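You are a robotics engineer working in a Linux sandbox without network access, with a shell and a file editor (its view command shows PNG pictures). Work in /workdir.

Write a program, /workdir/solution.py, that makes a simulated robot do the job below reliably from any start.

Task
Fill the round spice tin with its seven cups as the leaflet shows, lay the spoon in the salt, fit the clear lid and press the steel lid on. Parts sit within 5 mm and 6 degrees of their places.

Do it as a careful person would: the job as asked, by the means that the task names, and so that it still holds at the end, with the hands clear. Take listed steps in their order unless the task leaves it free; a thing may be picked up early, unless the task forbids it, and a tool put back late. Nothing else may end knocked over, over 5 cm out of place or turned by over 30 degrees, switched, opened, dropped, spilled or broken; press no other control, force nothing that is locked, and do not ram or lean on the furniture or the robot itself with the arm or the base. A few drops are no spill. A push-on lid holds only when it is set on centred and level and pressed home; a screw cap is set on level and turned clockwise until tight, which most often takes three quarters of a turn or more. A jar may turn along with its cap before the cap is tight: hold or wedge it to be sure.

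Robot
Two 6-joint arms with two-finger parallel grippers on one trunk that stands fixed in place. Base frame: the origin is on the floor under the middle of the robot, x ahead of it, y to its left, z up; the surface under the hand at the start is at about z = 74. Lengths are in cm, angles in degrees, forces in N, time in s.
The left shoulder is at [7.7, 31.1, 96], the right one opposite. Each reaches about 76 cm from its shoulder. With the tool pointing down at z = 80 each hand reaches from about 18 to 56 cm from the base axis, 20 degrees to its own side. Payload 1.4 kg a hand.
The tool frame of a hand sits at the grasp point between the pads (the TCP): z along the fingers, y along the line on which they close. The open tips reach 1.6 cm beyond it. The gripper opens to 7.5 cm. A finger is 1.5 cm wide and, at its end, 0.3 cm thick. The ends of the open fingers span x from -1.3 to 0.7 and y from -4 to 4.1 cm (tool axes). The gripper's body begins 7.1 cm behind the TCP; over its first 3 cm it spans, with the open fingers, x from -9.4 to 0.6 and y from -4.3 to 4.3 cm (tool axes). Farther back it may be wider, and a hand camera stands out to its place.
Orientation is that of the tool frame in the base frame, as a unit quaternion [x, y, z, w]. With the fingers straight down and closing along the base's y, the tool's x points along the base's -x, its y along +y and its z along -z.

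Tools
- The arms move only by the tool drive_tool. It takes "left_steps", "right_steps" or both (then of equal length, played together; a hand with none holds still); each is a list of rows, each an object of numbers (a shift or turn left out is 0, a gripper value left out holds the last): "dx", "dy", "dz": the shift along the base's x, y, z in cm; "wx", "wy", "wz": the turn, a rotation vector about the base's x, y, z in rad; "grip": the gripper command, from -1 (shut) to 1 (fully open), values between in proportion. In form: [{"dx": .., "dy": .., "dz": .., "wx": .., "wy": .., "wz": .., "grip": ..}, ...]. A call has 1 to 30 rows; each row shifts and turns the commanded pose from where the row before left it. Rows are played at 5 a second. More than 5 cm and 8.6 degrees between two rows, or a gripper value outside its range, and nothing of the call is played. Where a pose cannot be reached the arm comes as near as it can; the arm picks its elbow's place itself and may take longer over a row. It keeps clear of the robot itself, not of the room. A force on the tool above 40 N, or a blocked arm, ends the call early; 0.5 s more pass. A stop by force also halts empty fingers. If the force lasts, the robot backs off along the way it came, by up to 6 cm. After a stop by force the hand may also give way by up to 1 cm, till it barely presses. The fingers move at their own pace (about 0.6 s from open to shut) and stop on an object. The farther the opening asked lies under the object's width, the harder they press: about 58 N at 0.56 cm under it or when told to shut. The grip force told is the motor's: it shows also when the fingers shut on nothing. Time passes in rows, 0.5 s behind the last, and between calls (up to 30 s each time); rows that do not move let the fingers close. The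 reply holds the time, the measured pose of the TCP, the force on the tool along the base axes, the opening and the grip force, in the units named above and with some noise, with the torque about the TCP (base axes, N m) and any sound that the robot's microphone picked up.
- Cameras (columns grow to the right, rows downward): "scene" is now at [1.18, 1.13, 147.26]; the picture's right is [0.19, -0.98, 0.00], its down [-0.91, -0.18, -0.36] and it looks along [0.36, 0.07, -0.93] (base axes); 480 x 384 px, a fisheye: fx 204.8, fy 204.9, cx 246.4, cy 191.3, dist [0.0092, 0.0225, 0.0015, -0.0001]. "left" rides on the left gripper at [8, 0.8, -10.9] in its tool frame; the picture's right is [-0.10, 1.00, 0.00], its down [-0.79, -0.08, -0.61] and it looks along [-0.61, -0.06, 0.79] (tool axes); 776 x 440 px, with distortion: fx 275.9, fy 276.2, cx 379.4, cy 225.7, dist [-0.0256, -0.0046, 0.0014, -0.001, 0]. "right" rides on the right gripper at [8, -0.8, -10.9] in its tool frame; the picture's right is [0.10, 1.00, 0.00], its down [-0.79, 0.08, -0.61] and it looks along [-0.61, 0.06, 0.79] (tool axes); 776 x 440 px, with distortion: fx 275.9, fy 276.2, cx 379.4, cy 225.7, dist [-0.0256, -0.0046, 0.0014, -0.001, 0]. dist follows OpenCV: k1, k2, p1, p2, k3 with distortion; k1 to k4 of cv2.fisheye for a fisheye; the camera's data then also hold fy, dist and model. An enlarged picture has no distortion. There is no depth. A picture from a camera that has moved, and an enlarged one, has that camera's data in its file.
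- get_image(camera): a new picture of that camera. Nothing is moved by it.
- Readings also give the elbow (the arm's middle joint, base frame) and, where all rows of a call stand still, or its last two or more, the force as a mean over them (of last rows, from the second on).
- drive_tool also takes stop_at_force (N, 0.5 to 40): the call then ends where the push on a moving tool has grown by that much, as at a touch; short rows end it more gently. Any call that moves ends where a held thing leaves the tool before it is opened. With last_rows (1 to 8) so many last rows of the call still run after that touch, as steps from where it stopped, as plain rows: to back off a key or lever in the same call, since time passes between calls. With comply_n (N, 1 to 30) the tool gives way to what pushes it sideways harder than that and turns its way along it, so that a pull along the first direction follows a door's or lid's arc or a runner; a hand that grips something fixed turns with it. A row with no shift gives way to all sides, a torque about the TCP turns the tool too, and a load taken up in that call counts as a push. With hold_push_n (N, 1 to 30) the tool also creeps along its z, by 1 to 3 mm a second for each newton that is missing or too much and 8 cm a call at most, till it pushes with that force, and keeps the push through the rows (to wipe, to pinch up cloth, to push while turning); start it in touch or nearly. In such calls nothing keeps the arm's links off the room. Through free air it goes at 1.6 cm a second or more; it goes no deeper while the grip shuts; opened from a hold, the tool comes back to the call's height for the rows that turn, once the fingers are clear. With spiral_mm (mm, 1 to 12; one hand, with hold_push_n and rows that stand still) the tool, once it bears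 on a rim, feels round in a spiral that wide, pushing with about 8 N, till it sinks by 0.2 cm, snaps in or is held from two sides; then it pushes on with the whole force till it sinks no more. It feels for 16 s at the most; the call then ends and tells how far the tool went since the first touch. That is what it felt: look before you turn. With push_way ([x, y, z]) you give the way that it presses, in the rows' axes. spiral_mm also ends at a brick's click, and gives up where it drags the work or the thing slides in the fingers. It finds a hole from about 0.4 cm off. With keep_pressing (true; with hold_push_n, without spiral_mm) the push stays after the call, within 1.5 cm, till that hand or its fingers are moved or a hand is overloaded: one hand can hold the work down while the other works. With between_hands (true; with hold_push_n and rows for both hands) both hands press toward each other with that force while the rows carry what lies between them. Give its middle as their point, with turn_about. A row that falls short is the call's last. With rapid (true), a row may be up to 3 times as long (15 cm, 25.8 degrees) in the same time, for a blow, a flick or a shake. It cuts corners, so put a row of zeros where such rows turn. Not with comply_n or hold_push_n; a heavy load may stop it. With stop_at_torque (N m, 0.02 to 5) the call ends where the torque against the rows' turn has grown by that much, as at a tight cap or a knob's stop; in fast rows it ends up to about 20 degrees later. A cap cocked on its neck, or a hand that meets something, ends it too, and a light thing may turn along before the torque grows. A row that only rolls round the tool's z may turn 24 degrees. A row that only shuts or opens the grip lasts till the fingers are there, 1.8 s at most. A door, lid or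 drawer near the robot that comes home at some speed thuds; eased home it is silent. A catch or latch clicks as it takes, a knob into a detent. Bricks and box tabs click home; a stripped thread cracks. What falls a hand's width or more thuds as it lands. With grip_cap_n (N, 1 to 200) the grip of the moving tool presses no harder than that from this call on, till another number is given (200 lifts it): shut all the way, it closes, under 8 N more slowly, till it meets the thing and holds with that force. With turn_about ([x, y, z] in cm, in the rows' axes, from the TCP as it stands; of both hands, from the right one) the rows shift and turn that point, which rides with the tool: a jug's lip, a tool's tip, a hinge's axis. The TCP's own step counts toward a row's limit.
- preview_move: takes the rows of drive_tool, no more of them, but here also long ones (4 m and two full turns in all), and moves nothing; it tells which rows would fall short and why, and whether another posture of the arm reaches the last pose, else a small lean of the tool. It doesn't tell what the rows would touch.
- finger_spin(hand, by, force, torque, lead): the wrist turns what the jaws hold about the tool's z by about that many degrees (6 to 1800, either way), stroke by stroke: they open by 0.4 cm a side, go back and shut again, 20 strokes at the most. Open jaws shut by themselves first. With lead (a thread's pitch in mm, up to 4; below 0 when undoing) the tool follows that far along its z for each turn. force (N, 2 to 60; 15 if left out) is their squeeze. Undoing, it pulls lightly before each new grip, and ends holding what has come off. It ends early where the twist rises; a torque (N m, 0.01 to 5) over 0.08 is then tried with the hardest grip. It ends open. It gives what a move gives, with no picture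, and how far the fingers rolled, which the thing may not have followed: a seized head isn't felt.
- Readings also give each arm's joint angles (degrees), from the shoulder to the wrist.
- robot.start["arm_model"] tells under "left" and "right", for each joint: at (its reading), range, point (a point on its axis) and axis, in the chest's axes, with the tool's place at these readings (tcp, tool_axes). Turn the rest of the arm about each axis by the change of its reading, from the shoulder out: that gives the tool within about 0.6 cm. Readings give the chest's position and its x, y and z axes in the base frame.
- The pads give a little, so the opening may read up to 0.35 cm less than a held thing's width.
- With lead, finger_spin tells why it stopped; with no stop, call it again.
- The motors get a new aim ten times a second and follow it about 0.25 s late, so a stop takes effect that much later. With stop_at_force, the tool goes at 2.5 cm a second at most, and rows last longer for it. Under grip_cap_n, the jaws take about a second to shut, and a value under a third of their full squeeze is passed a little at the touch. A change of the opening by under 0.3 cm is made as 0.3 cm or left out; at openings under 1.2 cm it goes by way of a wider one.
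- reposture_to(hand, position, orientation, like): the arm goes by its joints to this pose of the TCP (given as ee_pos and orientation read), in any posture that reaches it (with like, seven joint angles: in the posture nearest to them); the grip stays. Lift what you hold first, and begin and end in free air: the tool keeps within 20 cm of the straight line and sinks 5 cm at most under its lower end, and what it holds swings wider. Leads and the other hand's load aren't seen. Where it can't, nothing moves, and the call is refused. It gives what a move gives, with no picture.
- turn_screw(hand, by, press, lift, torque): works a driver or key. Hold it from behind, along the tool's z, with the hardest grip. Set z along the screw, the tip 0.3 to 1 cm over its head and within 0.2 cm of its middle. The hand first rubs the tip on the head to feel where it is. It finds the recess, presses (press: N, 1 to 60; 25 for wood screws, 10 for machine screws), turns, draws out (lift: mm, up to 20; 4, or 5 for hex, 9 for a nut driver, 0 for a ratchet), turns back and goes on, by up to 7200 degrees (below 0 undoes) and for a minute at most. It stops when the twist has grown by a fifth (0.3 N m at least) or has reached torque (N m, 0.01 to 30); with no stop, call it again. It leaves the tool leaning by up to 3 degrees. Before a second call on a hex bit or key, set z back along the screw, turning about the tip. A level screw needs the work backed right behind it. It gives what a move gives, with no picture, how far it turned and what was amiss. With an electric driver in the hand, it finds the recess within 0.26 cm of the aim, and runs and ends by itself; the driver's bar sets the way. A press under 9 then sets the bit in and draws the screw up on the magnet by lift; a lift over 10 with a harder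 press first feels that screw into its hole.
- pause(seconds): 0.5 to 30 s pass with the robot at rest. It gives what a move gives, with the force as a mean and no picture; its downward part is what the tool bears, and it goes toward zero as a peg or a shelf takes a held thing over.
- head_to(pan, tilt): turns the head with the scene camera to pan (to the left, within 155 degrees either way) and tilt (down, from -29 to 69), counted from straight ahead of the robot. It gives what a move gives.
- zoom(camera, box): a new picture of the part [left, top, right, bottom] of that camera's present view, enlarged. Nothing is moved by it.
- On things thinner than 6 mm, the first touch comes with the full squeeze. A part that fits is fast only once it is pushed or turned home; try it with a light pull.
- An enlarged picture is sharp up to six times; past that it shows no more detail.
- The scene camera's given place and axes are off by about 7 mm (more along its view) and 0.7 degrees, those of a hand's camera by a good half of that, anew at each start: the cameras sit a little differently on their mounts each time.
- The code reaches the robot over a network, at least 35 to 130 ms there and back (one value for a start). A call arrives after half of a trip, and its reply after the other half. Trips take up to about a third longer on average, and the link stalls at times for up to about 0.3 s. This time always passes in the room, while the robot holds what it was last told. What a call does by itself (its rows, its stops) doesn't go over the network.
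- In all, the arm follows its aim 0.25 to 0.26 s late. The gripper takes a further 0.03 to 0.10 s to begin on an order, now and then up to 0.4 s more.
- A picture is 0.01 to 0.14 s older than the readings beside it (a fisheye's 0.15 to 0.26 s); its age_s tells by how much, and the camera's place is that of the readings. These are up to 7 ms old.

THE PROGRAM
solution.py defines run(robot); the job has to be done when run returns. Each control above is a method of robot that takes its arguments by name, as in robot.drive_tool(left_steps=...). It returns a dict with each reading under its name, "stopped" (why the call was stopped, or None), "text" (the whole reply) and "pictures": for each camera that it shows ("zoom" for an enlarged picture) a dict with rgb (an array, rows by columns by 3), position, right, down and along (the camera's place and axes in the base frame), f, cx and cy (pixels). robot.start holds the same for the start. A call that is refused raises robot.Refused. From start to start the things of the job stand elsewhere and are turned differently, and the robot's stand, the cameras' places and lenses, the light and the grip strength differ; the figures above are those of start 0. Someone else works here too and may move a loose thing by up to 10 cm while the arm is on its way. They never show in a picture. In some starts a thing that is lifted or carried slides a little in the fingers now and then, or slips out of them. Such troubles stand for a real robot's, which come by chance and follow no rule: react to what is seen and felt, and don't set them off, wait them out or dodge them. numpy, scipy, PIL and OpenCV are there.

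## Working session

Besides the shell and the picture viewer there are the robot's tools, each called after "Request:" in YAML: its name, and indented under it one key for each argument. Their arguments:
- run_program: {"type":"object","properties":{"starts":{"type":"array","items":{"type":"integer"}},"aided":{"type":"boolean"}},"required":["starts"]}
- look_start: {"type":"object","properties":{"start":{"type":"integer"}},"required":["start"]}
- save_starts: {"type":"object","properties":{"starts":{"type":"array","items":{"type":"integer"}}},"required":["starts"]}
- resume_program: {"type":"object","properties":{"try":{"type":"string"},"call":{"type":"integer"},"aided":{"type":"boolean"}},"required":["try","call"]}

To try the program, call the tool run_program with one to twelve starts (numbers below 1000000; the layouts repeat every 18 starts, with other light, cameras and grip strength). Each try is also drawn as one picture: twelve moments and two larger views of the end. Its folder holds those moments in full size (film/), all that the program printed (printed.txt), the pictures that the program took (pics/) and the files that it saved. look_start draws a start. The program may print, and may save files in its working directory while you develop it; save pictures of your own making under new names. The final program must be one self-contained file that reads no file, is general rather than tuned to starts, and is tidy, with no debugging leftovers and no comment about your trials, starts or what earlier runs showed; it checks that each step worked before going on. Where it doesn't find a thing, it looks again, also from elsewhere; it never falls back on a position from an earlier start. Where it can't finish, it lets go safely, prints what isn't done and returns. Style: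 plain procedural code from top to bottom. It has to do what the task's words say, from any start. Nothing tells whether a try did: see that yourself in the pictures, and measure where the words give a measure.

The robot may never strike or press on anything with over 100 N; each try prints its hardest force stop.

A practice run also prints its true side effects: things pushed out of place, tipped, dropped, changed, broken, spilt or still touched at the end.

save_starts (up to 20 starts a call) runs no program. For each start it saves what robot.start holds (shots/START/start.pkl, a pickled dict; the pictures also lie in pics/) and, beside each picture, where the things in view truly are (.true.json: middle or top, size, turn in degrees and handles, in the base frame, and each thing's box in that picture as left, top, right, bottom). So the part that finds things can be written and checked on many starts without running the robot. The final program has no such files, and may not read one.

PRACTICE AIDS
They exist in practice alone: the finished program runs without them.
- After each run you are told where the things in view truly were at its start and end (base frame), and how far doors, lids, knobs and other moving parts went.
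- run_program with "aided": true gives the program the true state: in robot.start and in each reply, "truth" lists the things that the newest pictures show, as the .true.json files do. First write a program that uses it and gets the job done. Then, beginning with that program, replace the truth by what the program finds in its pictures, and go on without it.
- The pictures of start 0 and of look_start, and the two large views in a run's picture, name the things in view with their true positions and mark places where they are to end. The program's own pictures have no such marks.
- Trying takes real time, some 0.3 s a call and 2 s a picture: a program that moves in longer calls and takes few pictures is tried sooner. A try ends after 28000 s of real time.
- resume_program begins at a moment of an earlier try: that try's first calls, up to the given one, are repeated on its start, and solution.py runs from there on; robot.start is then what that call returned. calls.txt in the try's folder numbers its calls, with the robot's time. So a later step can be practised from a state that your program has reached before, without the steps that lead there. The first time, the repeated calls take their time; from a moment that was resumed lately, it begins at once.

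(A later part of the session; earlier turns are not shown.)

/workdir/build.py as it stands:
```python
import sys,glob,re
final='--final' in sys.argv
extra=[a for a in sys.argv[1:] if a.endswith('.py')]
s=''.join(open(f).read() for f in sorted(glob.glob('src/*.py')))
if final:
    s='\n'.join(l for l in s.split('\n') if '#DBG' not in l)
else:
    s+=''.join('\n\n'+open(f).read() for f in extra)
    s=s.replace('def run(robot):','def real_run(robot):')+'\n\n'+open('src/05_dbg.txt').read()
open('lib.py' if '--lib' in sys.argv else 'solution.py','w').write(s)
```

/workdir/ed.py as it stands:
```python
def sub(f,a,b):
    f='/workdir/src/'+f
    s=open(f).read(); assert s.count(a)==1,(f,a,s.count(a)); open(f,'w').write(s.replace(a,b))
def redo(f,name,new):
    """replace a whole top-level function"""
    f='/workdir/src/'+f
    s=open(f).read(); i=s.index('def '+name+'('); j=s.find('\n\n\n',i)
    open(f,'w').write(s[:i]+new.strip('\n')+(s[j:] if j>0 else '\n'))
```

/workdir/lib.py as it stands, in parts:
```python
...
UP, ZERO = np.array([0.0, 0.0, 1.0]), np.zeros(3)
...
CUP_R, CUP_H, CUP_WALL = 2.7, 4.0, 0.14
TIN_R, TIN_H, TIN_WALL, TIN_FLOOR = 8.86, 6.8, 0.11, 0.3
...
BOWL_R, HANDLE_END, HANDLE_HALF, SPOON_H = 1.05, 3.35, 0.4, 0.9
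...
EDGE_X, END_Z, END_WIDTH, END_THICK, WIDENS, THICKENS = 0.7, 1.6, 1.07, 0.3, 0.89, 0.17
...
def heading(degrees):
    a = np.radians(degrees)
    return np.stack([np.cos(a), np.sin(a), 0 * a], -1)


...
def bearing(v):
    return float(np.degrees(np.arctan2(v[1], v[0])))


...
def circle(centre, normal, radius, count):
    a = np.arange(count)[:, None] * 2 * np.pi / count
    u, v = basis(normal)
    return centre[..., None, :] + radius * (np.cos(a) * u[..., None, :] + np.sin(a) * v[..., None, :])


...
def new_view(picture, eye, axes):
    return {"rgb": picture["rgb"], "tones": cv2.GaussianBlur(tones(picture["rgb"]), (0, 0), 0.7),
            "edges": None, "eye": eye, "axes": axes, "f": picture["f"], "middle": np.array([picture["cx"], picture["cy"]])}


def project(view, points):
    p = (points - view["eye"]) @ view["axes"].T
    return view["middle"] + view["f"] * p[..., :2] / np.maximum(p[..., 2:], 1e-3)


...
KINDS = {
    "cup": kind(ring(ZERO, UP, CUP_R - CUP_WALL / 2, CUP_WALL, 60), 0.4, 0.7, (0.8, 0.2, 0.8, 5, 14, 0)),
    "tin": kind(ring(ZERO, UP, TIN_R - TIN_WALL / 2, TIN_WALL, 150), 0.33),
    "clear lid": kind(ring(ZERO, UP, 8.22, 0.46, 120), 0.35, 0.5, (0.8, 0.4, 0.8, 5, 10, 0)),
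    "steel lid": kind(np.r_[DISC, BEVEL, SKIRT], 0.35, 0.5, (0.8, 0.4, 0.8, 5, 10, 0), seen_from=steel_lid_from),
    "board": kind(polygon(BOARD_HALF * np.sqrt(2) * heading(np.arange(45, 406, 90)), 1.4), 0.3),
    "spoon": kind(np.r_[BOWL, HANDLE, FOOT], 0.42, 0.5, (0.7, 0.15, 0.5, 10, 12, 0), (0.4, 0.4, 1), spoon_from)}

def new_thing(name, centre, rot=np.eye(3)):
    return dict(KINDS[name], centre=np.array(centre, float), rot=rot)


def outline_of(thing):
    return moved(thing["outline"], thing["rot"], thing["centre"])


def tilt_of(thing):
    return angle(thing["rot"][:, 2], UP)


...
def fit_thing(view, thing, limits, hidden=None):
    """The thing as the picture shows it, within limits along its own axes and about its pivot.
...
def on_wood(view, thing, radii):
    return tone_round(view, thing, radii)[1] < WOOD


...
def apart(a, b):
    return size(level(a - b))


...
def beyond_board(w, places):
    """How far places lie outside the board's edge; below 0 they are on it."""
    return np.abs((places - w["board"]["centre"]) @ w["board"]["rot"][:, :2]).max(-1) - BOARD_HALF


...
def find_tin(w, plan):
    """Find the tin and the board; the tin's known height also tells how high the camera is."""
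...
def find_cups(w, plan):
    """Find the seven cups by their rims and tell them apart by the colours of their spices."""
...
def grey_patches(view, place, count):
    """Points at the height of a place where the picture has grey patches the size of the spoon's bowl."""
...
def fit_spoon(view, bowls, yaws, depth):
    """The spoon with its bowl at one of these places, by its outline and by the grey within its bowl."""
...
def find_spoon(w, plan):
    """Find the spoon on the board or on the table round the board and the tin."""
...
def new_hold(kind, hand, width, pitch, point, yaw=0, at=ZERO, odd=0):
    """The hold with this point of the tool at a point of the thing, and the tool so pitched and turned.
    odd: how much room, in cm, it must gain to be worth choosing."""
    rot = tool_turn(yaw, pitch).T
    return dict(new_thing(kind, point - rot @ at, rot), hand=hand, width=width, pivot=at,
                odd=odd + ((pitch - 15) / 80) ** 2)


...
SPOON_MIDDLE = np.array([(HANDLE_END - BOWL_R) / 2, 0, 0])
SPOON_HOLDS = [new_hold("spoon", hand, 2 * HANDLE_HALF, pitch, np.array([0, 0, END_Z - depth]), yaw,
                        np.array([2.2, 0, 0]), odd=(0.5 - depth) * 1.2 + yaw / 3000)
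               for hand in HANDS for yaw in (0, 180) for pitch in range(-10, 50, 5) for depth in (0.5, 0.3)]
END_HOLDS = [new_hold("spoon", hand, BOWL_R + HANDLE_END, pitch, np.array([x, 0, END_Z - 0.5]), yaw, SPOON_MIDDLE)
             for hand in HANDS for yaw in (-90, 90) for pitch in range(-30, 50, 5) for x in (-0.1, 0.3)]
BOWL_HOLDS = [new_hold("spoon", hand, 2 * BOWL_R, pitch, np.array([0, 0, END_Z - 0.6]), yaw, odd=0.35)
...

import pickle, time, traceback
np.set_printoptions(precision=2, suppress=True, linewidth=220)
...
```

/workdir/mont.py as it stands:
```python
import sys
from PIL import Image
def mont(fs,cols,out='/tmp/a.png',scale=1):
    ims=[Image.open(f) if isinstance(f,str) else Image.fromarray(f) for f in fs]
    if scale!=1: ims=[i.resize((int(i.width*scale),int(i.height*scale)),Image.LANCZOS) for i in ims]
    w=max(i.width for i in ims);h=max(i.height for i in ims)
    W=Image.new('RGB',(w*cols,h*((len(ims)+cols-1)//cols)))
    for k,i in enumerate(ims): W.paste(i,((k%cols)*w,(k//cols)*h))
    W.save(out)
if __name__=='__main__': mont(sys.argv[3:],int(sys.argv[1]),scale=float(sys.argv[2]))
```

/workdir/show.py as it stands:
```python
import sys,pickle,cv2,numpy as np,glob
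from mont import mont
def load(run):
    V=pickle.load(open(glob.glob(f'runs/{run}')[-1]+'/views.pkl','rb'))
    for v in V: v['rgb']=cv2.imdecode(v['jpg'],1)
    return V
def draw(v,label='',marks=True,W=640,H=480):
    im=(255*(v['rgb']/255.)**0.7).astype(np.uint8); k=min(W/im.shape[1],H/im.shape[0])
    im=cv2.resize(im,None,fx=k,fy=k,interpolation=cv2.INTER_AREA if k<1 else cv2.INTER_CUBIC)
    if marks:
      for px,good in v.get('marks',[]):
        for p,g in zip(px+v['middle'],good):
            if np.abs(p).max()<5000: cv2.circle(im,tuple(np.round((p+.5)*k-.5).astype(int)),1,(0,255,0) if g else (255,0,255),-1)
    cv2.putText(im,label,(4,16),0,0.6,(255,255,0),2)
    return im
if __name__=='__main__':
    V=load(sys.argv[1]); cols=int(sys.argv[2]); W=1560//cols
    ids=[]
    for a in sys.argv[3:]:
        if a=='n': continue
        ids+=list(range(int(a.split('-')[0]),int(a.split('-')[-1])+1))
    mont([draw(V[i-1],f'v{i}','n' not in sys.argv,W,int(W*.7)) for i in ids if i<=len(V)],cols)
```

```bash
cd /workdir && python3 - <<'EOF'
from ed import *
sub('22_things.py','(0.7, 0.15, 0.5, 10, 12, 0)','(0.9, 0.2, 0.6, 10, 12, 0)')
s=open('src/70_spoon.py').read()
i=s.index('SPOON_HOLDS = '); j=s.index('END_HOLDS = ')
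s=s[:i]+'''SPOON_HOLDS = [new_hold("spoon", hand, 2 * HANDLE_HALF, pitch, np.array([0, 0, END_Z - depth]), yaw,
                        np.array([2.2, 0, 0]), odd=(0.5 - depth) * 1.2 + yaw / 2000) | sight
               for hand in HANDS for yaw, sight in ((0, {}), (180, BOWL_HIDDEN))
               for pitch in range(-10, 50, 5) for depth in (0.5, 0.3)]
'''+s[j:]
s=s.replace('SPOON_HOLDS = [new','''# With the bowl behind the fingers a picture can't tell the spoon's distance, so its depth in them is kept.
BOWL_HIDDEN = {"slides": np.array([0.6, 0.15, 0.04, 0, 7, 0])}
SPOON_HOLDS = [new''',1)
open('src/70_spoon.py','w').write(s)
EOF
python3 --version; python3 build.py --lib; sed -i 's/^import pickle, time, traceback/import pickle, time, traceback/' oldlib.py
cat > t45.py <<'EOF'
import lib,oldlib,re,glob,pickle,sys,numpy as np,cv2
from show import load
from mont import mont
from multiprocessing import Pool
def nums(s): return np.array([float(x) for x in re.findall(r'-?\d+\.?\d*(?:e-?\d+)?',s)])
def job(f):
    L=open(f).read().split('\n'); V=None; out=[]; ims=[]
    for i,l in enumerate(L):
        m=re.match(r'\s*[\d.]+ v(\d+)\s+(.*)',l)
        if m and m[2].startswith('spoon [') and 'fix' in L[i-1]:
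            V=V or load(f.split('/')[1]); P=V[int(m[1])-1]; n=nums(m[2]); fix=nums(L[i-1].split('fix')[1])
            tr=next((x for x in L[i:i+25] if 'truth' in x),None); tr=nums(tr.split('truth')[1])[3:5] if tr else None
            mid,yaw=n[:3],n[3]; c=mid-1.15*lib.heading(yaw)+0.45*lib.UP; res=[]
            for M in (oldlib,lib):
                view=M.new_view(dict(rgb=P['rgb'],f=P['f'],cx=P['middle'][0],cy=P['middle'][1]),P['eye'],P['axes']); view['marks']=[]
                bowls=[b for b in M.grey_patches(view,c,8) if M.apart(b,c)<4]
                s=M.fit_spoon(view,bowls[:2],(yaw-12,yaw+12),1.8,*([M.KINDS['spoon']['outline']] if M is oldlib else []))
                if s and M is lib:
                    res.append('%.2f t%.0f'%(s['cover'],M.tilt_of(s)))
                    s=M.fit_thing(view,s,(.4,.4,.6,8,8,5))
                    px=M.project(view,M.outline_of(s)[:,0]); cc=px.mean(0); h=max(np.ptp(px,axis=0).max()*0.68,40)
                    k=250/(2*h); A=np.array([[k,0,125-k*cc[0]],[0,k,125-k*cc[1]]])
                    im=cv2.warpAffine((255*(view['rgb']/255.)**0.7).astype(np.uint8),A,(250,250),flags=cv2.INTER_CUBIC)
                    for p,g in zip(view['marks'][-1][0]+view['middle'],view['marks'][-1][1]): cv2.circle(im,tuple(np.round(A@np.r_[p,1]).astype(int)),0,(0,255,0) if g else (255,0,255),-1)
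                    cv2.putText(im,f[13:16]+' v'+m[1],(4,16),0,0.5,(255,255,0),1); ims.append(im)
                res.append(s and '%.2f t%.0f y%.0f z%.2f'%(s['cover'],M.tilt_of(s),M.bearing(s['rot'][:,0]),s['centre'][2]))
            out.append('%s v%s true %s | %s'%(f[5:16],m[1],tr,' | '.join(map(str,res))))
    return out,ims
R=Pool(2).map(job,sorted(glob.glob('runs/02[5-8]*/log.txt')))
print('\n'.join(sum([r[0] for r in R],[]))); mont(sum([r[1] for r in R],[])[:36],6)
EOF
python3 t45.py
```

```text
Python 3.13.15
025_start26 v155 true [  0. -76.] | 0.78 t5 y-73 z74.34 | 0.94 t4 | 0.92 t4 y-73 z75.38
025_start27 v158 true [30. 48.] | 0.83 t27 y46 z74.97 | 0.96 t28 | 0.94 t28 y46 z74.78
025_start27 v165 true [  0. -52.] | 0.84 t1 y-53 z74.86 | 0.95 t1 | 0.93 t1 y-53 z74.73
025_start28 v176 true [ 15. 151.] | 0.73 t17 y157 z76.19 | 0.83 t13 | 0.81 t15 y157 z76.07
025_start28 v180 true [ 15. 151.] | 0.75 t14 y157 z76.24 | 0.86 t19 | 0.84 t20 y157 z76.08
025_start28 v184 true [ 15. 151.] | 0.73 t20 y157 z76.28 | 0.83 t20 | 0.81 t19 y157 z76.07
025_start28 v187 true [ 15. 151.] | 0.68 t21 y157 z76.32 | 0.79 t13 | 0.79 t11 y158 z76.15
025_start28 v190 true [ 15. 151.] | 0.68 t24 y156 z76.13 | 0.81 t12 | 0.77 t13 y157 z76.13
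025_start28 v193 true [ 15. 151.] | 0.68 t9 y131 z76.42 | 0.79 t12 | 0.77 t11 y158 z76.19
025_start28 v196 true [ 15. 151.] | 0.71 t33 y117 z76.48 | 0.80 t13 | 0.77 t13 y157 z76.16
025_start40 v170 true [  14. -117.] | 0.79 t11 y-119 z75.05 | 0.92 t12 | 0.91 t12 y-121 z75.58
025_start41 v206 true [  0. -30.] | 0.83 t4 y-29 z75.79 | 0.94 t4 | 0.92 t4 y-29 z75.63
025_start41 v212 true [   0. -100.] | 0.75 t10 y-100 z74.66 | 0.87 t4 | 0.88 t5 y-99 z74.99
025_start41 v218 true [   0. -100.] | 0.75 t8 y-100 z74.49 | 0.87 t5 | 0.87 t5 y-100 z75.00
025_start41 v225 true [   0. -100.] | 0.72 t9 y-100 z74.46 | 0.84 t4 | 0.84 t4 y-100 z75.01
025_start41 v229 true [   0. -100.] | 0.74 t10 y-100 z74.62 | 0.85 t5 | 0.84 t5 y-100 z75.03
025_start41 v239 true [  0. 144.] | 0.89 t5 y146 z75.51 | 0.94 t5 | 0.93 t5 y145 z75.49
028_start42 v176 true [54. -1.] | 0.75 t52 y-1 z75.44 | 0.76 t54 | 0.72 t54 y-2 z75.02
028_start42 v184 true [  0. 172.] | 0.84 t1 y172 z74.82 | 0.91 t1 | 0.87 t1 y173 z74.68
028_start46 v163 true [ 15. 151.] | 0.88 t6 y151 z76.65 | 0.96 t4 | 0.93 t9 y151 z76.41
028_start46 v170 true [ 15. 151.] | 0.89 t6 y151 z76.49 | 0.95 t5 | 0.93 t7 y151 z76.35
028_start46 v175 true [ 15. 149.] | 0.89 t6 y149 z76.61 | 0.95 t4 | 0.90 t8 y148 z76.34
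028_start46 v178 true [ 15. 149.] | 0.90 t6 y148 z76.58 | 0.96 t13 | 0.96 t13 y148 z76.36
028_start46 v182 true [ 15. 149.] | 0.89 t5 y149 z76.54 | 0.95 t5 | 0.94 t8 y148 z76.39
028_start46 v186 true [ 15. 149.] | 0.89 t7 y149 z76.46 | 0.97 t2 | 0.93 t4 y149 z76.42
028_start46 v189 true [ 15. 149.] | 0.90 t6 y149 z76.62 | 0.95 t3 | 0.94 t4 y149 z76.54
028_start46 v192 true [ 15. 149.] | 0.87 t14 y148 z76.53 | 0.95 t3 | 0.94 t7 y148 z76.43
028_start46 v195 true [ 15. 149.] | 0.91 t4 y149 z76.51 | 0.95 t5 | 0.94 t8 y148 z76.36
028_start46 v198 true [ 15. 149.] | 0.89 t3 y149 z76.55 | 0.94 t7 | 0.95 t4 y149 z76.34
028_start48 v141 true [  0. 162.] | 0.78 t1 y165 z75.25 | 0.89 t1 | 0.84 t1 y165 z75.09
028_start48 v146 true [  1. 144.] | 0.77 t4 y145 z74.91 | 0.84 t4 | 0.79 t4 y144 z74.94
028_start48 v153 true [   0. -146.] | 0.84 t3 y-142 z75.80 | 0.91 t4 | 0.86 t4 y-142 z75.66
028_start56 v215 true [ 57. 157.] | 0.64 t56 y154 z75.52 | 0.67 t55 | 0.69 t55 y154 z74.95
028_start56 v222 true [  0. -74.] | 0.78 t4 y-74 z75.67 | 0.94 t5 | 0.90 t5 y-74 z75.56
```

View /tmp/a.png

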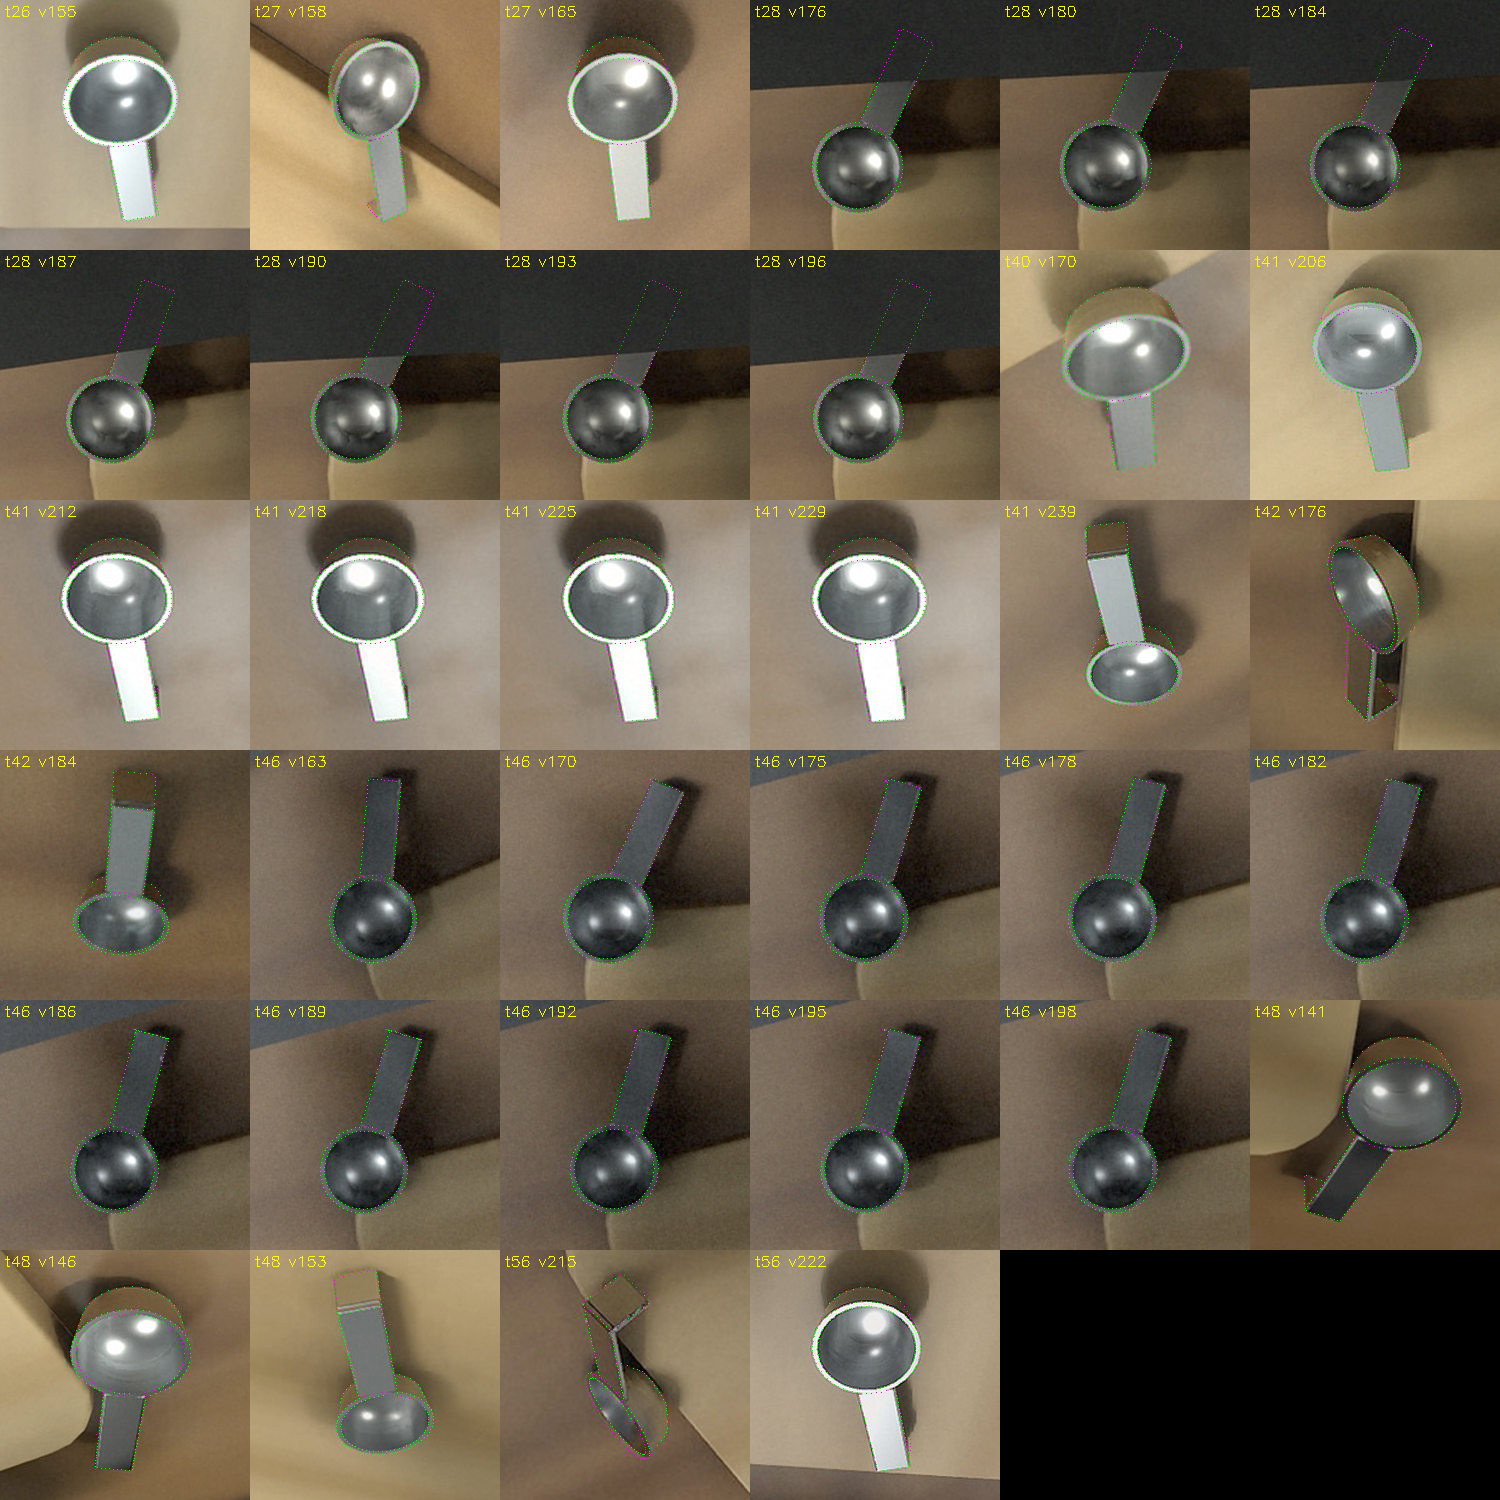

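```bash
cd /workdir && python3 build.py && python3 -c "import solution"
```

```text
(no output)
```

Request:
run_program:
  starts: [64,66,60,47]
  aided: true

```text
start 64: the program ran to its end; ended at 1272 s after 956 calls; force stops 0; side effects: none; picture: runs/029_start64/film.png
truly, at the start (base frame, cm): round spice tin middle [35.4, -14.4, 77.4], turned -83.0 degrees; salt cup middle [32.6, 1.7, 76.6], turned -6.0 degrees; turmeric cup middle [23.1, 15.4, 76.8], turned 154.0 degrees; chilli cup middle [44.0, 25.5, 76.8], turned -90.0 degrees; fennel cup middle [44.0, 7.5, 76.8], turned -90.0 degrees; mustard cup middle [25.4, 29.8, 76.8], turned -132.0 degrees; coriander cup middle [34.1, 23.0, 76.8], turned 93.0 degrees; cumin cup middle [44.0, 16.5, 76.8], turned -90.0 degrees; little spice spoon middle [20.1, 3.9, 75.0], turned 152.0 degrees; clear inner lid middle [28.6, -58.4, 75.5], turned 85.0 degrees; spice tin lid middle [41.6, -40.2, 76.1], turned 82.0 degrees; square beech board middle [35.0, 16.5, 74.4], turned -90.0 degrees; grey drying mat middle [35.7, -48.0, 74.2], turned -98.0 degrees; spice tin leaflet middle [69.3, -15.4, 87.3], turned -96.0 degrees
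truly, at the end (base frame, cm): round spice tin middle [35.4, -14.4, 77.4], turned -83.0 degrees; salt cup middle [35.5, -14.4, 76.3], turned -113.0 degrees; turmeric cup middle [41.2, -14.5, 76.3], turned -7.0 degrees; chilli cup middle [38.3, -9.5, 76.3], turned -111.0 degrees; fennel cup middle [32.5, -9.5, 76.3], turned -15.0 degrees; mustard cup middle [29.8, -14.5, 76.3], turned -37.0 degrees; coriander cup middle [32.6, -19.4, 76.3], turned 6.0 degrees; cumin cup middle [38.4, -19.4, 76.3], turned -140.0 degrees; little spice spoon middle [35.5, -14.6, 76.9], turned -90.0 degrees; spice tin lid middle [35.4, -14.4, 81.4], turned 122.0 degrees; grey drying mat middle [35.7, -48.0, 74.2], turned -98.0 degrees
Done.

start 66: the program ran to its end; ended at 1205 s after 866 calls; force stops 0; side effects: none; picture: runs/029_start66/film.png
truly, at the start (base frame, cm): round spice tin middle [37.9, -24.8, 77.4], turned -89.0 degrees; salt cup middle [35.0, -2.5, 76.8], turned -90.0 degrees; turmeric cup middle [27.9, 5.0, 76.8], turned 104.0 degrees; chilli cup middle [44.0, 15.5, 76.8], turned -90.0 degrees; fennel cup middle [44.0, -2.5, 76.8], turned -90.0 degrees; mustard cup middle [27.4, 16.0, 76.8], turned -94.0 degrees; coriander cup middle [35.9, 22.4, 76.4], turned -13.0 degrees; cumin cup middle [48.7, 7.0, 76.8], turned -34.0 degrees; little spice spoon middle [21.7, -8.1, 74.5], turned 162.0 degrees; clear inner lid middle [36.4, -68.9, 75.5], turned -113.0 degrees; spice tin lid middle [42.0, -46.5, 76.1], turned 90.0 degrees; grey drying mat middle [37.2, -55.0, 74.2], turned -90.0 degrees; square beech board middle [35.0, 6.5, 74.4], turned -90.0 degrees; spice tin leaflet middle [69.3, -25.3, 87.3], turned -83.0 degrees
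truly, at the end (base frame, cm): round spice tin middle [37.9, -24.8, 77.4], turned -89.0 degrees; salt cup middle [37.9, -24.8, 76.3], turned -125.0 degrees; turmeric cup middle [43.8, -25.0, 76.3], turned 14.0 degrees; chilli cup middle [41.0, -19.8, 76.3], turned -88.0 degrees; fennel cup middle [35.1, -19.9, 76.3], turned -141.0 degrees; mustard cup middle [32.2, -24.8, 76.3], turned -154.0 degrees; coriander cup middle [35.2, -29.7, 76.3], turned -44.0 degrees; cumin cup middle [40.9, -29.8, 76.3], turned -148.0 degrees; little spice spoon middle [38.0, -24.9, 76.9], turned -91.0 degrees; spice tin lid middle [37.9, -24.8, 81.4], turned 125.0 degrees; grey drying mat middle [37.2, -55.0, 74.2], turned -90.0 degrees
Done.

start 60: the program ran to its end; ended at 1037 s after 802 calls; force stops 0; side effects: none; picture: runs/029_start60/film.png
truly, at the start (base frame, cm): round spice tin middle [51.7, -24.2, 77.4], turned -88.0 degrees; salt cup middle [50.0, -2.5, 76.8], turned -90.0 degrees; turmeric cup middle [41.0, 6.5, 76.8], turned -90.0 degrees; chilli cup middle [68.3, 16.8, 76.0], turned -66.0 degrees; fennel cup middle [59.0, -2.5, 76.8], turned -90.0 degrees; mustard cup middle [58.5, 4.7, 76.8], turned -100.0 degrees; coriander cup middle [51.9, 12.9, 76.8], turned -103.0 degrees; cumin cup middle [68.9, 7.4, 76.0], turned 161.0 degrees; little spice spoon middle [44.4, -8.1, 74.7], turned -1.0 degrees; clear inner lid middle [50.5, -69.1, 75.5], turned 147.0 degrees; spice tin lid middle [56.0, -46.8, 76.1], turned 178.0 degrees; square beech board middle [50.0, 6.5, 74.4], turned -90.0 degrees
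truly, at the end (base frame, cm): round spice tin middle [51.7, -24.2, 77.4], turned -88.0 degrees; salt cup middle [51.8, -24.2, 76.3], turned -115.0 degrees; turmeric cup middle [57.4, -24.3, 76.3], turned -149.0 degrees; chilli cup middle [54.9, -19.2, 76.3], turned -46.0 degrees; fennel cup middle [49.1, -19.1, 76.3], turned -29.0 degrees; mustard cup middle [45.9, -24.1, 76.3], turned -135.0 degrees; coriander cup middle [48.8, -29.1, 76.3], turned -137.0 degrees; cumin cup middle [54.5, -29.2, 76.3], turned 124.0 degrees; little spice spoon middle [44.4, -8.1, 74.7], turned -1.0 degrees; clear inner lid middle [50.5, -69.1, 75.5], turned 147.0 degrees; spice tin lid middle [56.0, -46.8, 76.1], turned 178.0 degrees; grey drying mat middle [52.6, -58.9, 74.2], turned -94.0 degrees
Not done: the spoon in the salt, the clear lid fitted, the steel lid pressed on

start 47: the program ran to its end; ended at 1032 s after 866 calls; force stops 0; side effects: none; picture: runs/029_start47/film.png
truly, at the start (base frame, cm): round spice tin middle [42.2, -7.8, 77.4], turned -90.0 degrees; salt cup middle [45.1, 13.9, 76.8], turned 178.0 degrees; turmeric cup middle [30.4, 37.0, 76.5], turned 118.0 degrees; chilli cup middle [55.4, 28.9, 76.5], turned 22.0 degrees; fennel cup middle [59.2, 17.0, 76.0], turned -157.0 degrees; mustard cup middle [44.2, 38.4, 76.0], turned 91.0 degrees; coriander cup middle [31.3, 20.5, 76.8], turned -26.0 degrees; cumin cup middle [49.0, 21.5, 76.8], turned -90.0 degrees; little spice spoon middle [32.8, 11.5, 75.2], turned -128.0 degrees; clear inner lid middle [41.3, -52.6, 75.5], turned 168.0 degrees; spice tin lid middle [46.3, -30.6, 76.1], turned 93.0 degrees; square beech board middle [40.0, 21.5, 74.4], turned -90.0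 degrees; grey drying mat middle [42.0, -39.3, 74.2], turned -87.0 degrees
truly, at the end (base frame, cm): round spice tin middle [42.3, -7.8, 77.4], turned -90.0 degrees; salt cup middle [42.4, -7.9, 76.3], turned 152.0 degrees; turmeric cup middle [48.0, -7.9, 76.3], turned 32.0 degrees; chilli cup middle [45.1, -2.8, 76.3], turned 56.0 degrees; fennel cup middle [39.4, -2.8, 76.3], turned 143.0 degrees; mustard cup middle [36.5, -7.7, 76.3], turned 80.0 degrees; coriander cup middle [39.5, -12.7, 76.3], turned 179.0 degrees; cumin cup middle [45.2, -12.9, 76.3], turned -155.0 degrees; little spice spoon middle [42.5, -7.8, 76.9], turned -90.0 degrees; clear inner lid middle [42.2, -7.7, 79.3], turned -173.0 degrees; spice tin lid middle [42.3, -7.8, 81.4], turned 133.0 degrees; grey drying mat middle [42.0, -39.3, 74.2], turned -87.0 degrees
Done.
```

```bash
cd /workdir; tail -12 runs/029_start60/log.txt | sed -E 's/ +/ /g' | cut -c1-200; for r in 64 66 47; do echo == $r; grep -E "====.*spoon|FELT|PRESS|HEARD|HELD|NOT SEEN|FALLB" runs/029_start$r/log.txt | sed -E 's/ +/ /g' | cut -c1-170; done
```

```text
 874.1 v155 cups [0.05 0.12 0.1 0.17 0.03 0.08 0.14] [2 5 1 4 0 3 6] [0.61 0.78 0.94 0.99 0.99 1. 0.7 ] [-0.02 -0.1 -0.01]
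 874.1 v155 standing 0.61 0.56 4 [ 0.04 -0. -2.5 ]
 874.1 v155 standing 0.78 0.94 1 [-2.7 5.05 -2.5 ]
 874.1 v155 standing 0.94 0.94 0 [ 3.1 5.05 -2.5 ]
 874.1 v155 standing 0.99 0.91 2 [ 5.73 -0.03 -2.5 ]
 874.1 v155 standing 0.99 0.97 0 [ 2.85 -5. -2.5 ]
 874.1 v155 standing 1.00 0.96 1 [-2.84 -4.9 -2.5 ]
 874.1 v155 standing 0.70 1.00 14 [-5.81 0.05 -2.5 ]
 874.1 v155 flat? 0.29 [-0.74 -0.25 -0.01] -103.56
 874.1 v155 in salt?
 874.1 v155 SURVEY [ 51.37 -24.5 80.8 ] 0.92 sal [ 0.04 -0. ] 0.56 fen [0.17 0.09] 0.94 chi [0.24 0.08] 0.94 tur [ 0. -0.03] 0.91 cum [-0.01 -0.03] 0.97 cor [0.03 0.06] 0.96 mus [-0.08 0.05] 1.00
 874.1 v155 END mem 374 cpu 260.74
== 64
 858.3 v150 ==== little spice spoon left pitch -30 yaw -150 w 2.1 [0. 0. 1.] room 0.27 [21.14 2.99 75.65] 155 -> [34.88 6.71 75.7 ] -165 STOP
 911.0 v153 FELT -0.01 [-0.3 -0.01 1. ] [-1.2, 2.0, 5.2]
 985.9 v156 ==== little spice spoon right pitch 0 yaw -180 w 0.8 [-2.2 0. 1.1] room 0.40 [35.06 6.48 75.65] -164 -> [ 35.56 -13.51 77.35] -90 TIN
1034.5 v161 FELT -0.04 [-0.6 -0.19 1. ] [0.6, 0.8, 5.6]
1244.9 v195 HEARD snap
1244.9 v195 PRESS 8 [2.6, 0.4, 8.0] [0.04 0.12 0.08]
1248.4 v195 PRESS 12 [3.7, 1.7, 12.4] [0.05 0.11 0.04]
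1254.6 v195 PRESS 2 [-2.3, -0.7, 3.7] [0.03 0.14 0.1 ]
== 66
 697.3 v125 ==== little spice spoon right pitch -15 yaw -90 w 4.4 [ 0.3 -1.15 1.1 ] room -0.17 [21.76 -9.4 74.85] 165 -> [ 20.84 -13.35 74.9 ] 110 STOP
 769.1 v130 HELD UP 2.87
 817.4 v133 ==== little spice spoon right pitch -30 yaw -90 w 4.4 [ 0.3 -1.15 1.1 ] room -0.04 [21.74 -9.39 74.85] 165 -> [38.57 -3.81 75.7 ] -140 STOP
 874.4 v136 FELT 0.10 [-0. -0.04 1. ] [-1.5, -1.2, 4.5]
 943.4 v140 ==== little spice spoon right pitch -5 yaw -180 w 0.8 [-2.19 0. 0.91] room 0.46 [36.01 -4.87 75.65] -133 -> [ 36.86 -24.5 77.35] -90 TIN
 982.2 v143 FELT -0.15 [-0.35 -0.47 1. ] [-1.2, -1.0, 4.6]
1180.5 v179 HEARD snap
1180.5 v179 PRESS 8 [1.7, 0.8, 8.4] [-0.05 0.12 0.27]
1184.0 v179 PRESS 12 [1.3, -0.4, 12.3] [-0.04 0.12 0.22]
1190.2 v179 PRESS 2 [-2.5, -0.2, 4.8] [-0.06 0.14 0.3 ]
== 47
 762.4 v140 ==== little spice spoon left pitch 25 yaw 0 w 0.8 [1.99 0. 0.17] room 0.28 [33.74 12.36 75.65] -128 -> [42.62 -6.84 77.35] -90 TIN
 789.2 v144 FELT 0.06 [0.63 0.66 1. ] [-0.8, 1.4, 4.8]
 998.7 v183 HELD UP 0.96
1005.5 v185 HEARD snap
1005.5 v185 PRESS 8 [1.9, 0.7, 8.0] [-0.17 -0.02 0.48]
1008.9 v185 PRESS 12 [0.0, 0.2, 12.0] [-0.19 -0.01 0.45]
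1015.0 v185 PRESS 2 [-3.1, -1.8, 4.8] [-0.17 0.01 0.53]
```

```bash
cd /workdir && grep -E "study|spoon|FAILED" runs/029_start60/log.txt | head; grep -c SURVEY runs/029_start60/log.txt; python3 - <<'EOF'
from lib import *
from show import load,draw
from mont import mont
V=load('029_start60'); P=V[-1]
plan=new_view(dict(rgb=P['rgb'],f=P['f'],cx=P['middle'][0],cy=P['middle'][1]),P['eye'],P['axes']); plan['marks']=[]
w={'cups':{}}; print(find_tin(w,plan),find_cups(w,plan))
bowls = [bowl for bowl in grey_patches(plan, w["board"]["centre"] + 0.5 * UP, 90)
             if TIN_R + 1 < apart(bowl, w["tin"]["centre"]) and (beyond_board(w, bowl) < 14
                                                                or apart(bowl, w["tin"]["centre"]) < 24)
             and on_wood(plan, new_thing("spoon", bowl), (1.8, 2.4))
             and all(apart(bowl, cup["centre"]) > CUP_R + 2 for cup in w["cups"].values())]
for b in bowls[:5]:
    s=fit_spoon(plan,[b],range(0,360,30),0.1); print(b,s and (s['cover'],s['centre'],bearing(s['rot'][:,0]),tilt_of(s)))
print(find_spoon(w,plan),w['spoon'] and w['spoon']['centre'])
P['marks']=[]; mont([draw(P,'',False,1560,800)],1)
EOF
```

```text
24
True True
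[ 59.84 -18.79  75.3 ] (np.float32(0.68473005), array([ 59.34, -18.32,  75.42]), 161.42972065441325, 69.8560817088305)
[ 61.51 -27.88  75.3 ] (np.float32(0.6997247), array([ 61.1 , -28.08,  75.3 ]), 178.31471306534038, 31.73548143465619)
[ 60.58 -20.09  75.3 ] (np.float32(0.6329491), array([ 60.13, -19.54,  75.28]), -98.55693459007338, 18.739446317857034)
[42.59 -8.68 75.3 ] (np.float32(0.67650473), array([42.33, -8.34, 74.93]), 6.2321665024765815, 48.3386673579022)
[ 61.97 -20.74  75.3 ] (np.float32(0.62908095), array([ 62.79, -20.52,  74.88]), 136.13555788670985, 71.84080571863547)
True [ 61.1  -28.08  75.3 ]
```

View /tmp/a.png

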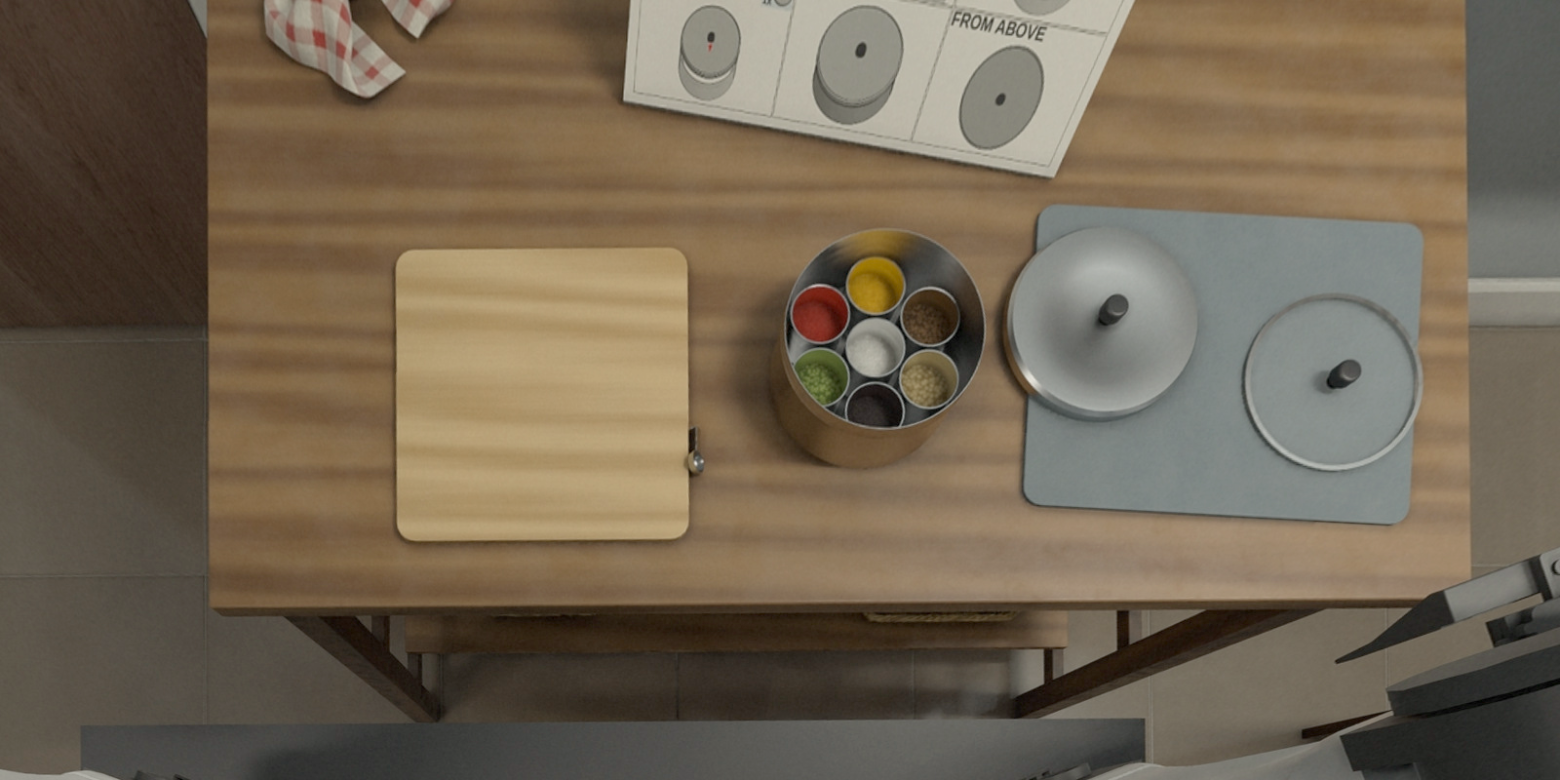

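```bash
cd /workdir && awk '/^ 697.3 v125 ====/{f=1} f{print; if(++n>42) exit}' runs/029_start66/log.txt | sed -E 's/ +/ /g; s/ tin \[[^]]*\]$//' | cut -c1-150; python3 show.py 029_start66 3 125-130
```

```text
 697.3 v125 ==== little spice spoon right pitch -15 yaw -90 w 4.4 [ 0.3 -1.15 1.1 ] room -0.17 [21.76 -9.4 74.85] 165 -> [ 20.84 -13.35 74.9 ] 110 STO
 732.4 v125 gap 7.50 7.41 0.00 [0.1, 1.0, 1.0]
 742.8 v126 fix [ 0.78 -0.37 0.16] [-2.98 -1.47 4.13] cover 0.85
 745.4 v126 gap 6.20 6.17 0.10 [-0.1, 0.1, -0.1]
 745.4 v126 go 0 [-0.36 -0.02 0. ] 0.45
 746.4 v126 creep [-0.04 0.02 -0.1 ] [ 0.5 -0.2 -0.5]
 747.6 v126 creep [ 0.05 -0.14 0.04] [-0.4 0.1 0.4]
 748.5 v126 creep [-0.07 -0.14 -1.14] [ 0.8 -0.4 0.3]
 748.5 v127 fix [ 0.07 -0.21 -0.01] [ 1.44 -0.68 -0.59] cover 0.84
 748.5 v127 stage 3.50 0.53 est [21.93 -9.6 79.46]
 748.5 v127 truth [21.82 -9.35 74.95] 0 162.00
 753.0 v127 go 4 [-0.07 0.21 -1.13] 0.50
 753.0 v128 fix [ 0. 0.01 -0.05] [0.72 0.22 0.04] cover 0.81
 753.0 v128 stage 3.50 0.55 est [21.94 -9.66 79.4 ]
 753.0 v128 truth [21.82 -9.35 74.95] 0 162.00
 757.5 v128 go 4 [-0.09 0.27 -1.09] 0.52
 757.5 v129 fix [0. 0.01 0. ] [ 0.06 -0.06 -0.02] cover 0.82
 757.5 v129 stage 3.50 0.55 est [21.92 -9.67 79.4 ]
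 757.5 v129 truth [21.82 -9.35 74.95] 0 162.00
 761.9 v129 go 4 [-0.07 0.28 -1.09] 0.52
 761.9 v130 fix [-0.01 -0. 0.01] [ 0.36 -0.34 -0.01] cover 0.80
 761.9 v130 stage 3.50 0.56 est [21.89 -9.7 79.4 ]
 761.9 v130 truth [21.82 -9.35 74.95] 0 162.00
 766.4 v130 go 4 [-0.03 0.33 -1.09] 0.54
 767.4 v130 go 1 [0.07 0.09 0.1 ] 0.12
 768.2 v130 creep [ 0.03 0.05 -0.92] [-1.3 -2.3 0.8]
 769.1 v130 creep [ 0.06 0.07 -1.9 ] [-0.7 -1.4 0.5]
 769.1 v130 HELD UP 2.87
 769.1 v130 truth [21.82 -9.35 74.95] 0 162.00
 770.1 v130 creep [-0.01 -0.18 -0.2 ] [ 1.6 1.8 -0.6]
 771.1 v130 creep [-0.01 0.09 -0.07] [ 0.7 0.8 -0.1]
 772.1 v130 creep [ 0.05 -0.02 0.01] [ 3.3 4.7 -2.7]
 773.4 v130 creep [-0.01 -0.02 -0.06] [ 3. 3.2 -1.8]
 774.6 v130 creep [-0.07 0. -0.1 ] [ 0.8 0.9 -1.9]
 775.8 v130 creep [ 0.01 -0.04 -0.06] [-1.3 -4.9 -1.9]
 775.8 v130 truth [21.82 -9.35 74.95] 0 162.00
 788.1 v130 gap 7.50 7.48 0.00 [0.4, -1.0, -0.1]
 788.1 v131 cups [0.07 0.15 0.1 0.09 0.08 0.15 0.04] [3 6 2 4 0 5 1] [0.64 0.69 0.63 0.78 0.71 0.94 0.66] [ 0.08 -0.12 -0.01]
 788.1 v131 standing 0.64 0.61 8 [-0.05 0.03 -2.5 ]
 788.1 v131 standing 0.69 0.96 9 [-2.91 4.91 -2.5 ]
 788.1 v131 standing 0.63 0.65 1 [ 3.07 5.04 -2.5 ]
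 788.1 v131 standing 0.78 0.80 4 [ 5.76 -0.1 -2.5 ]
 788.1 v131 standing 0.71 0.75 3 [ 2.95 -4.97 -2.5 ]
```

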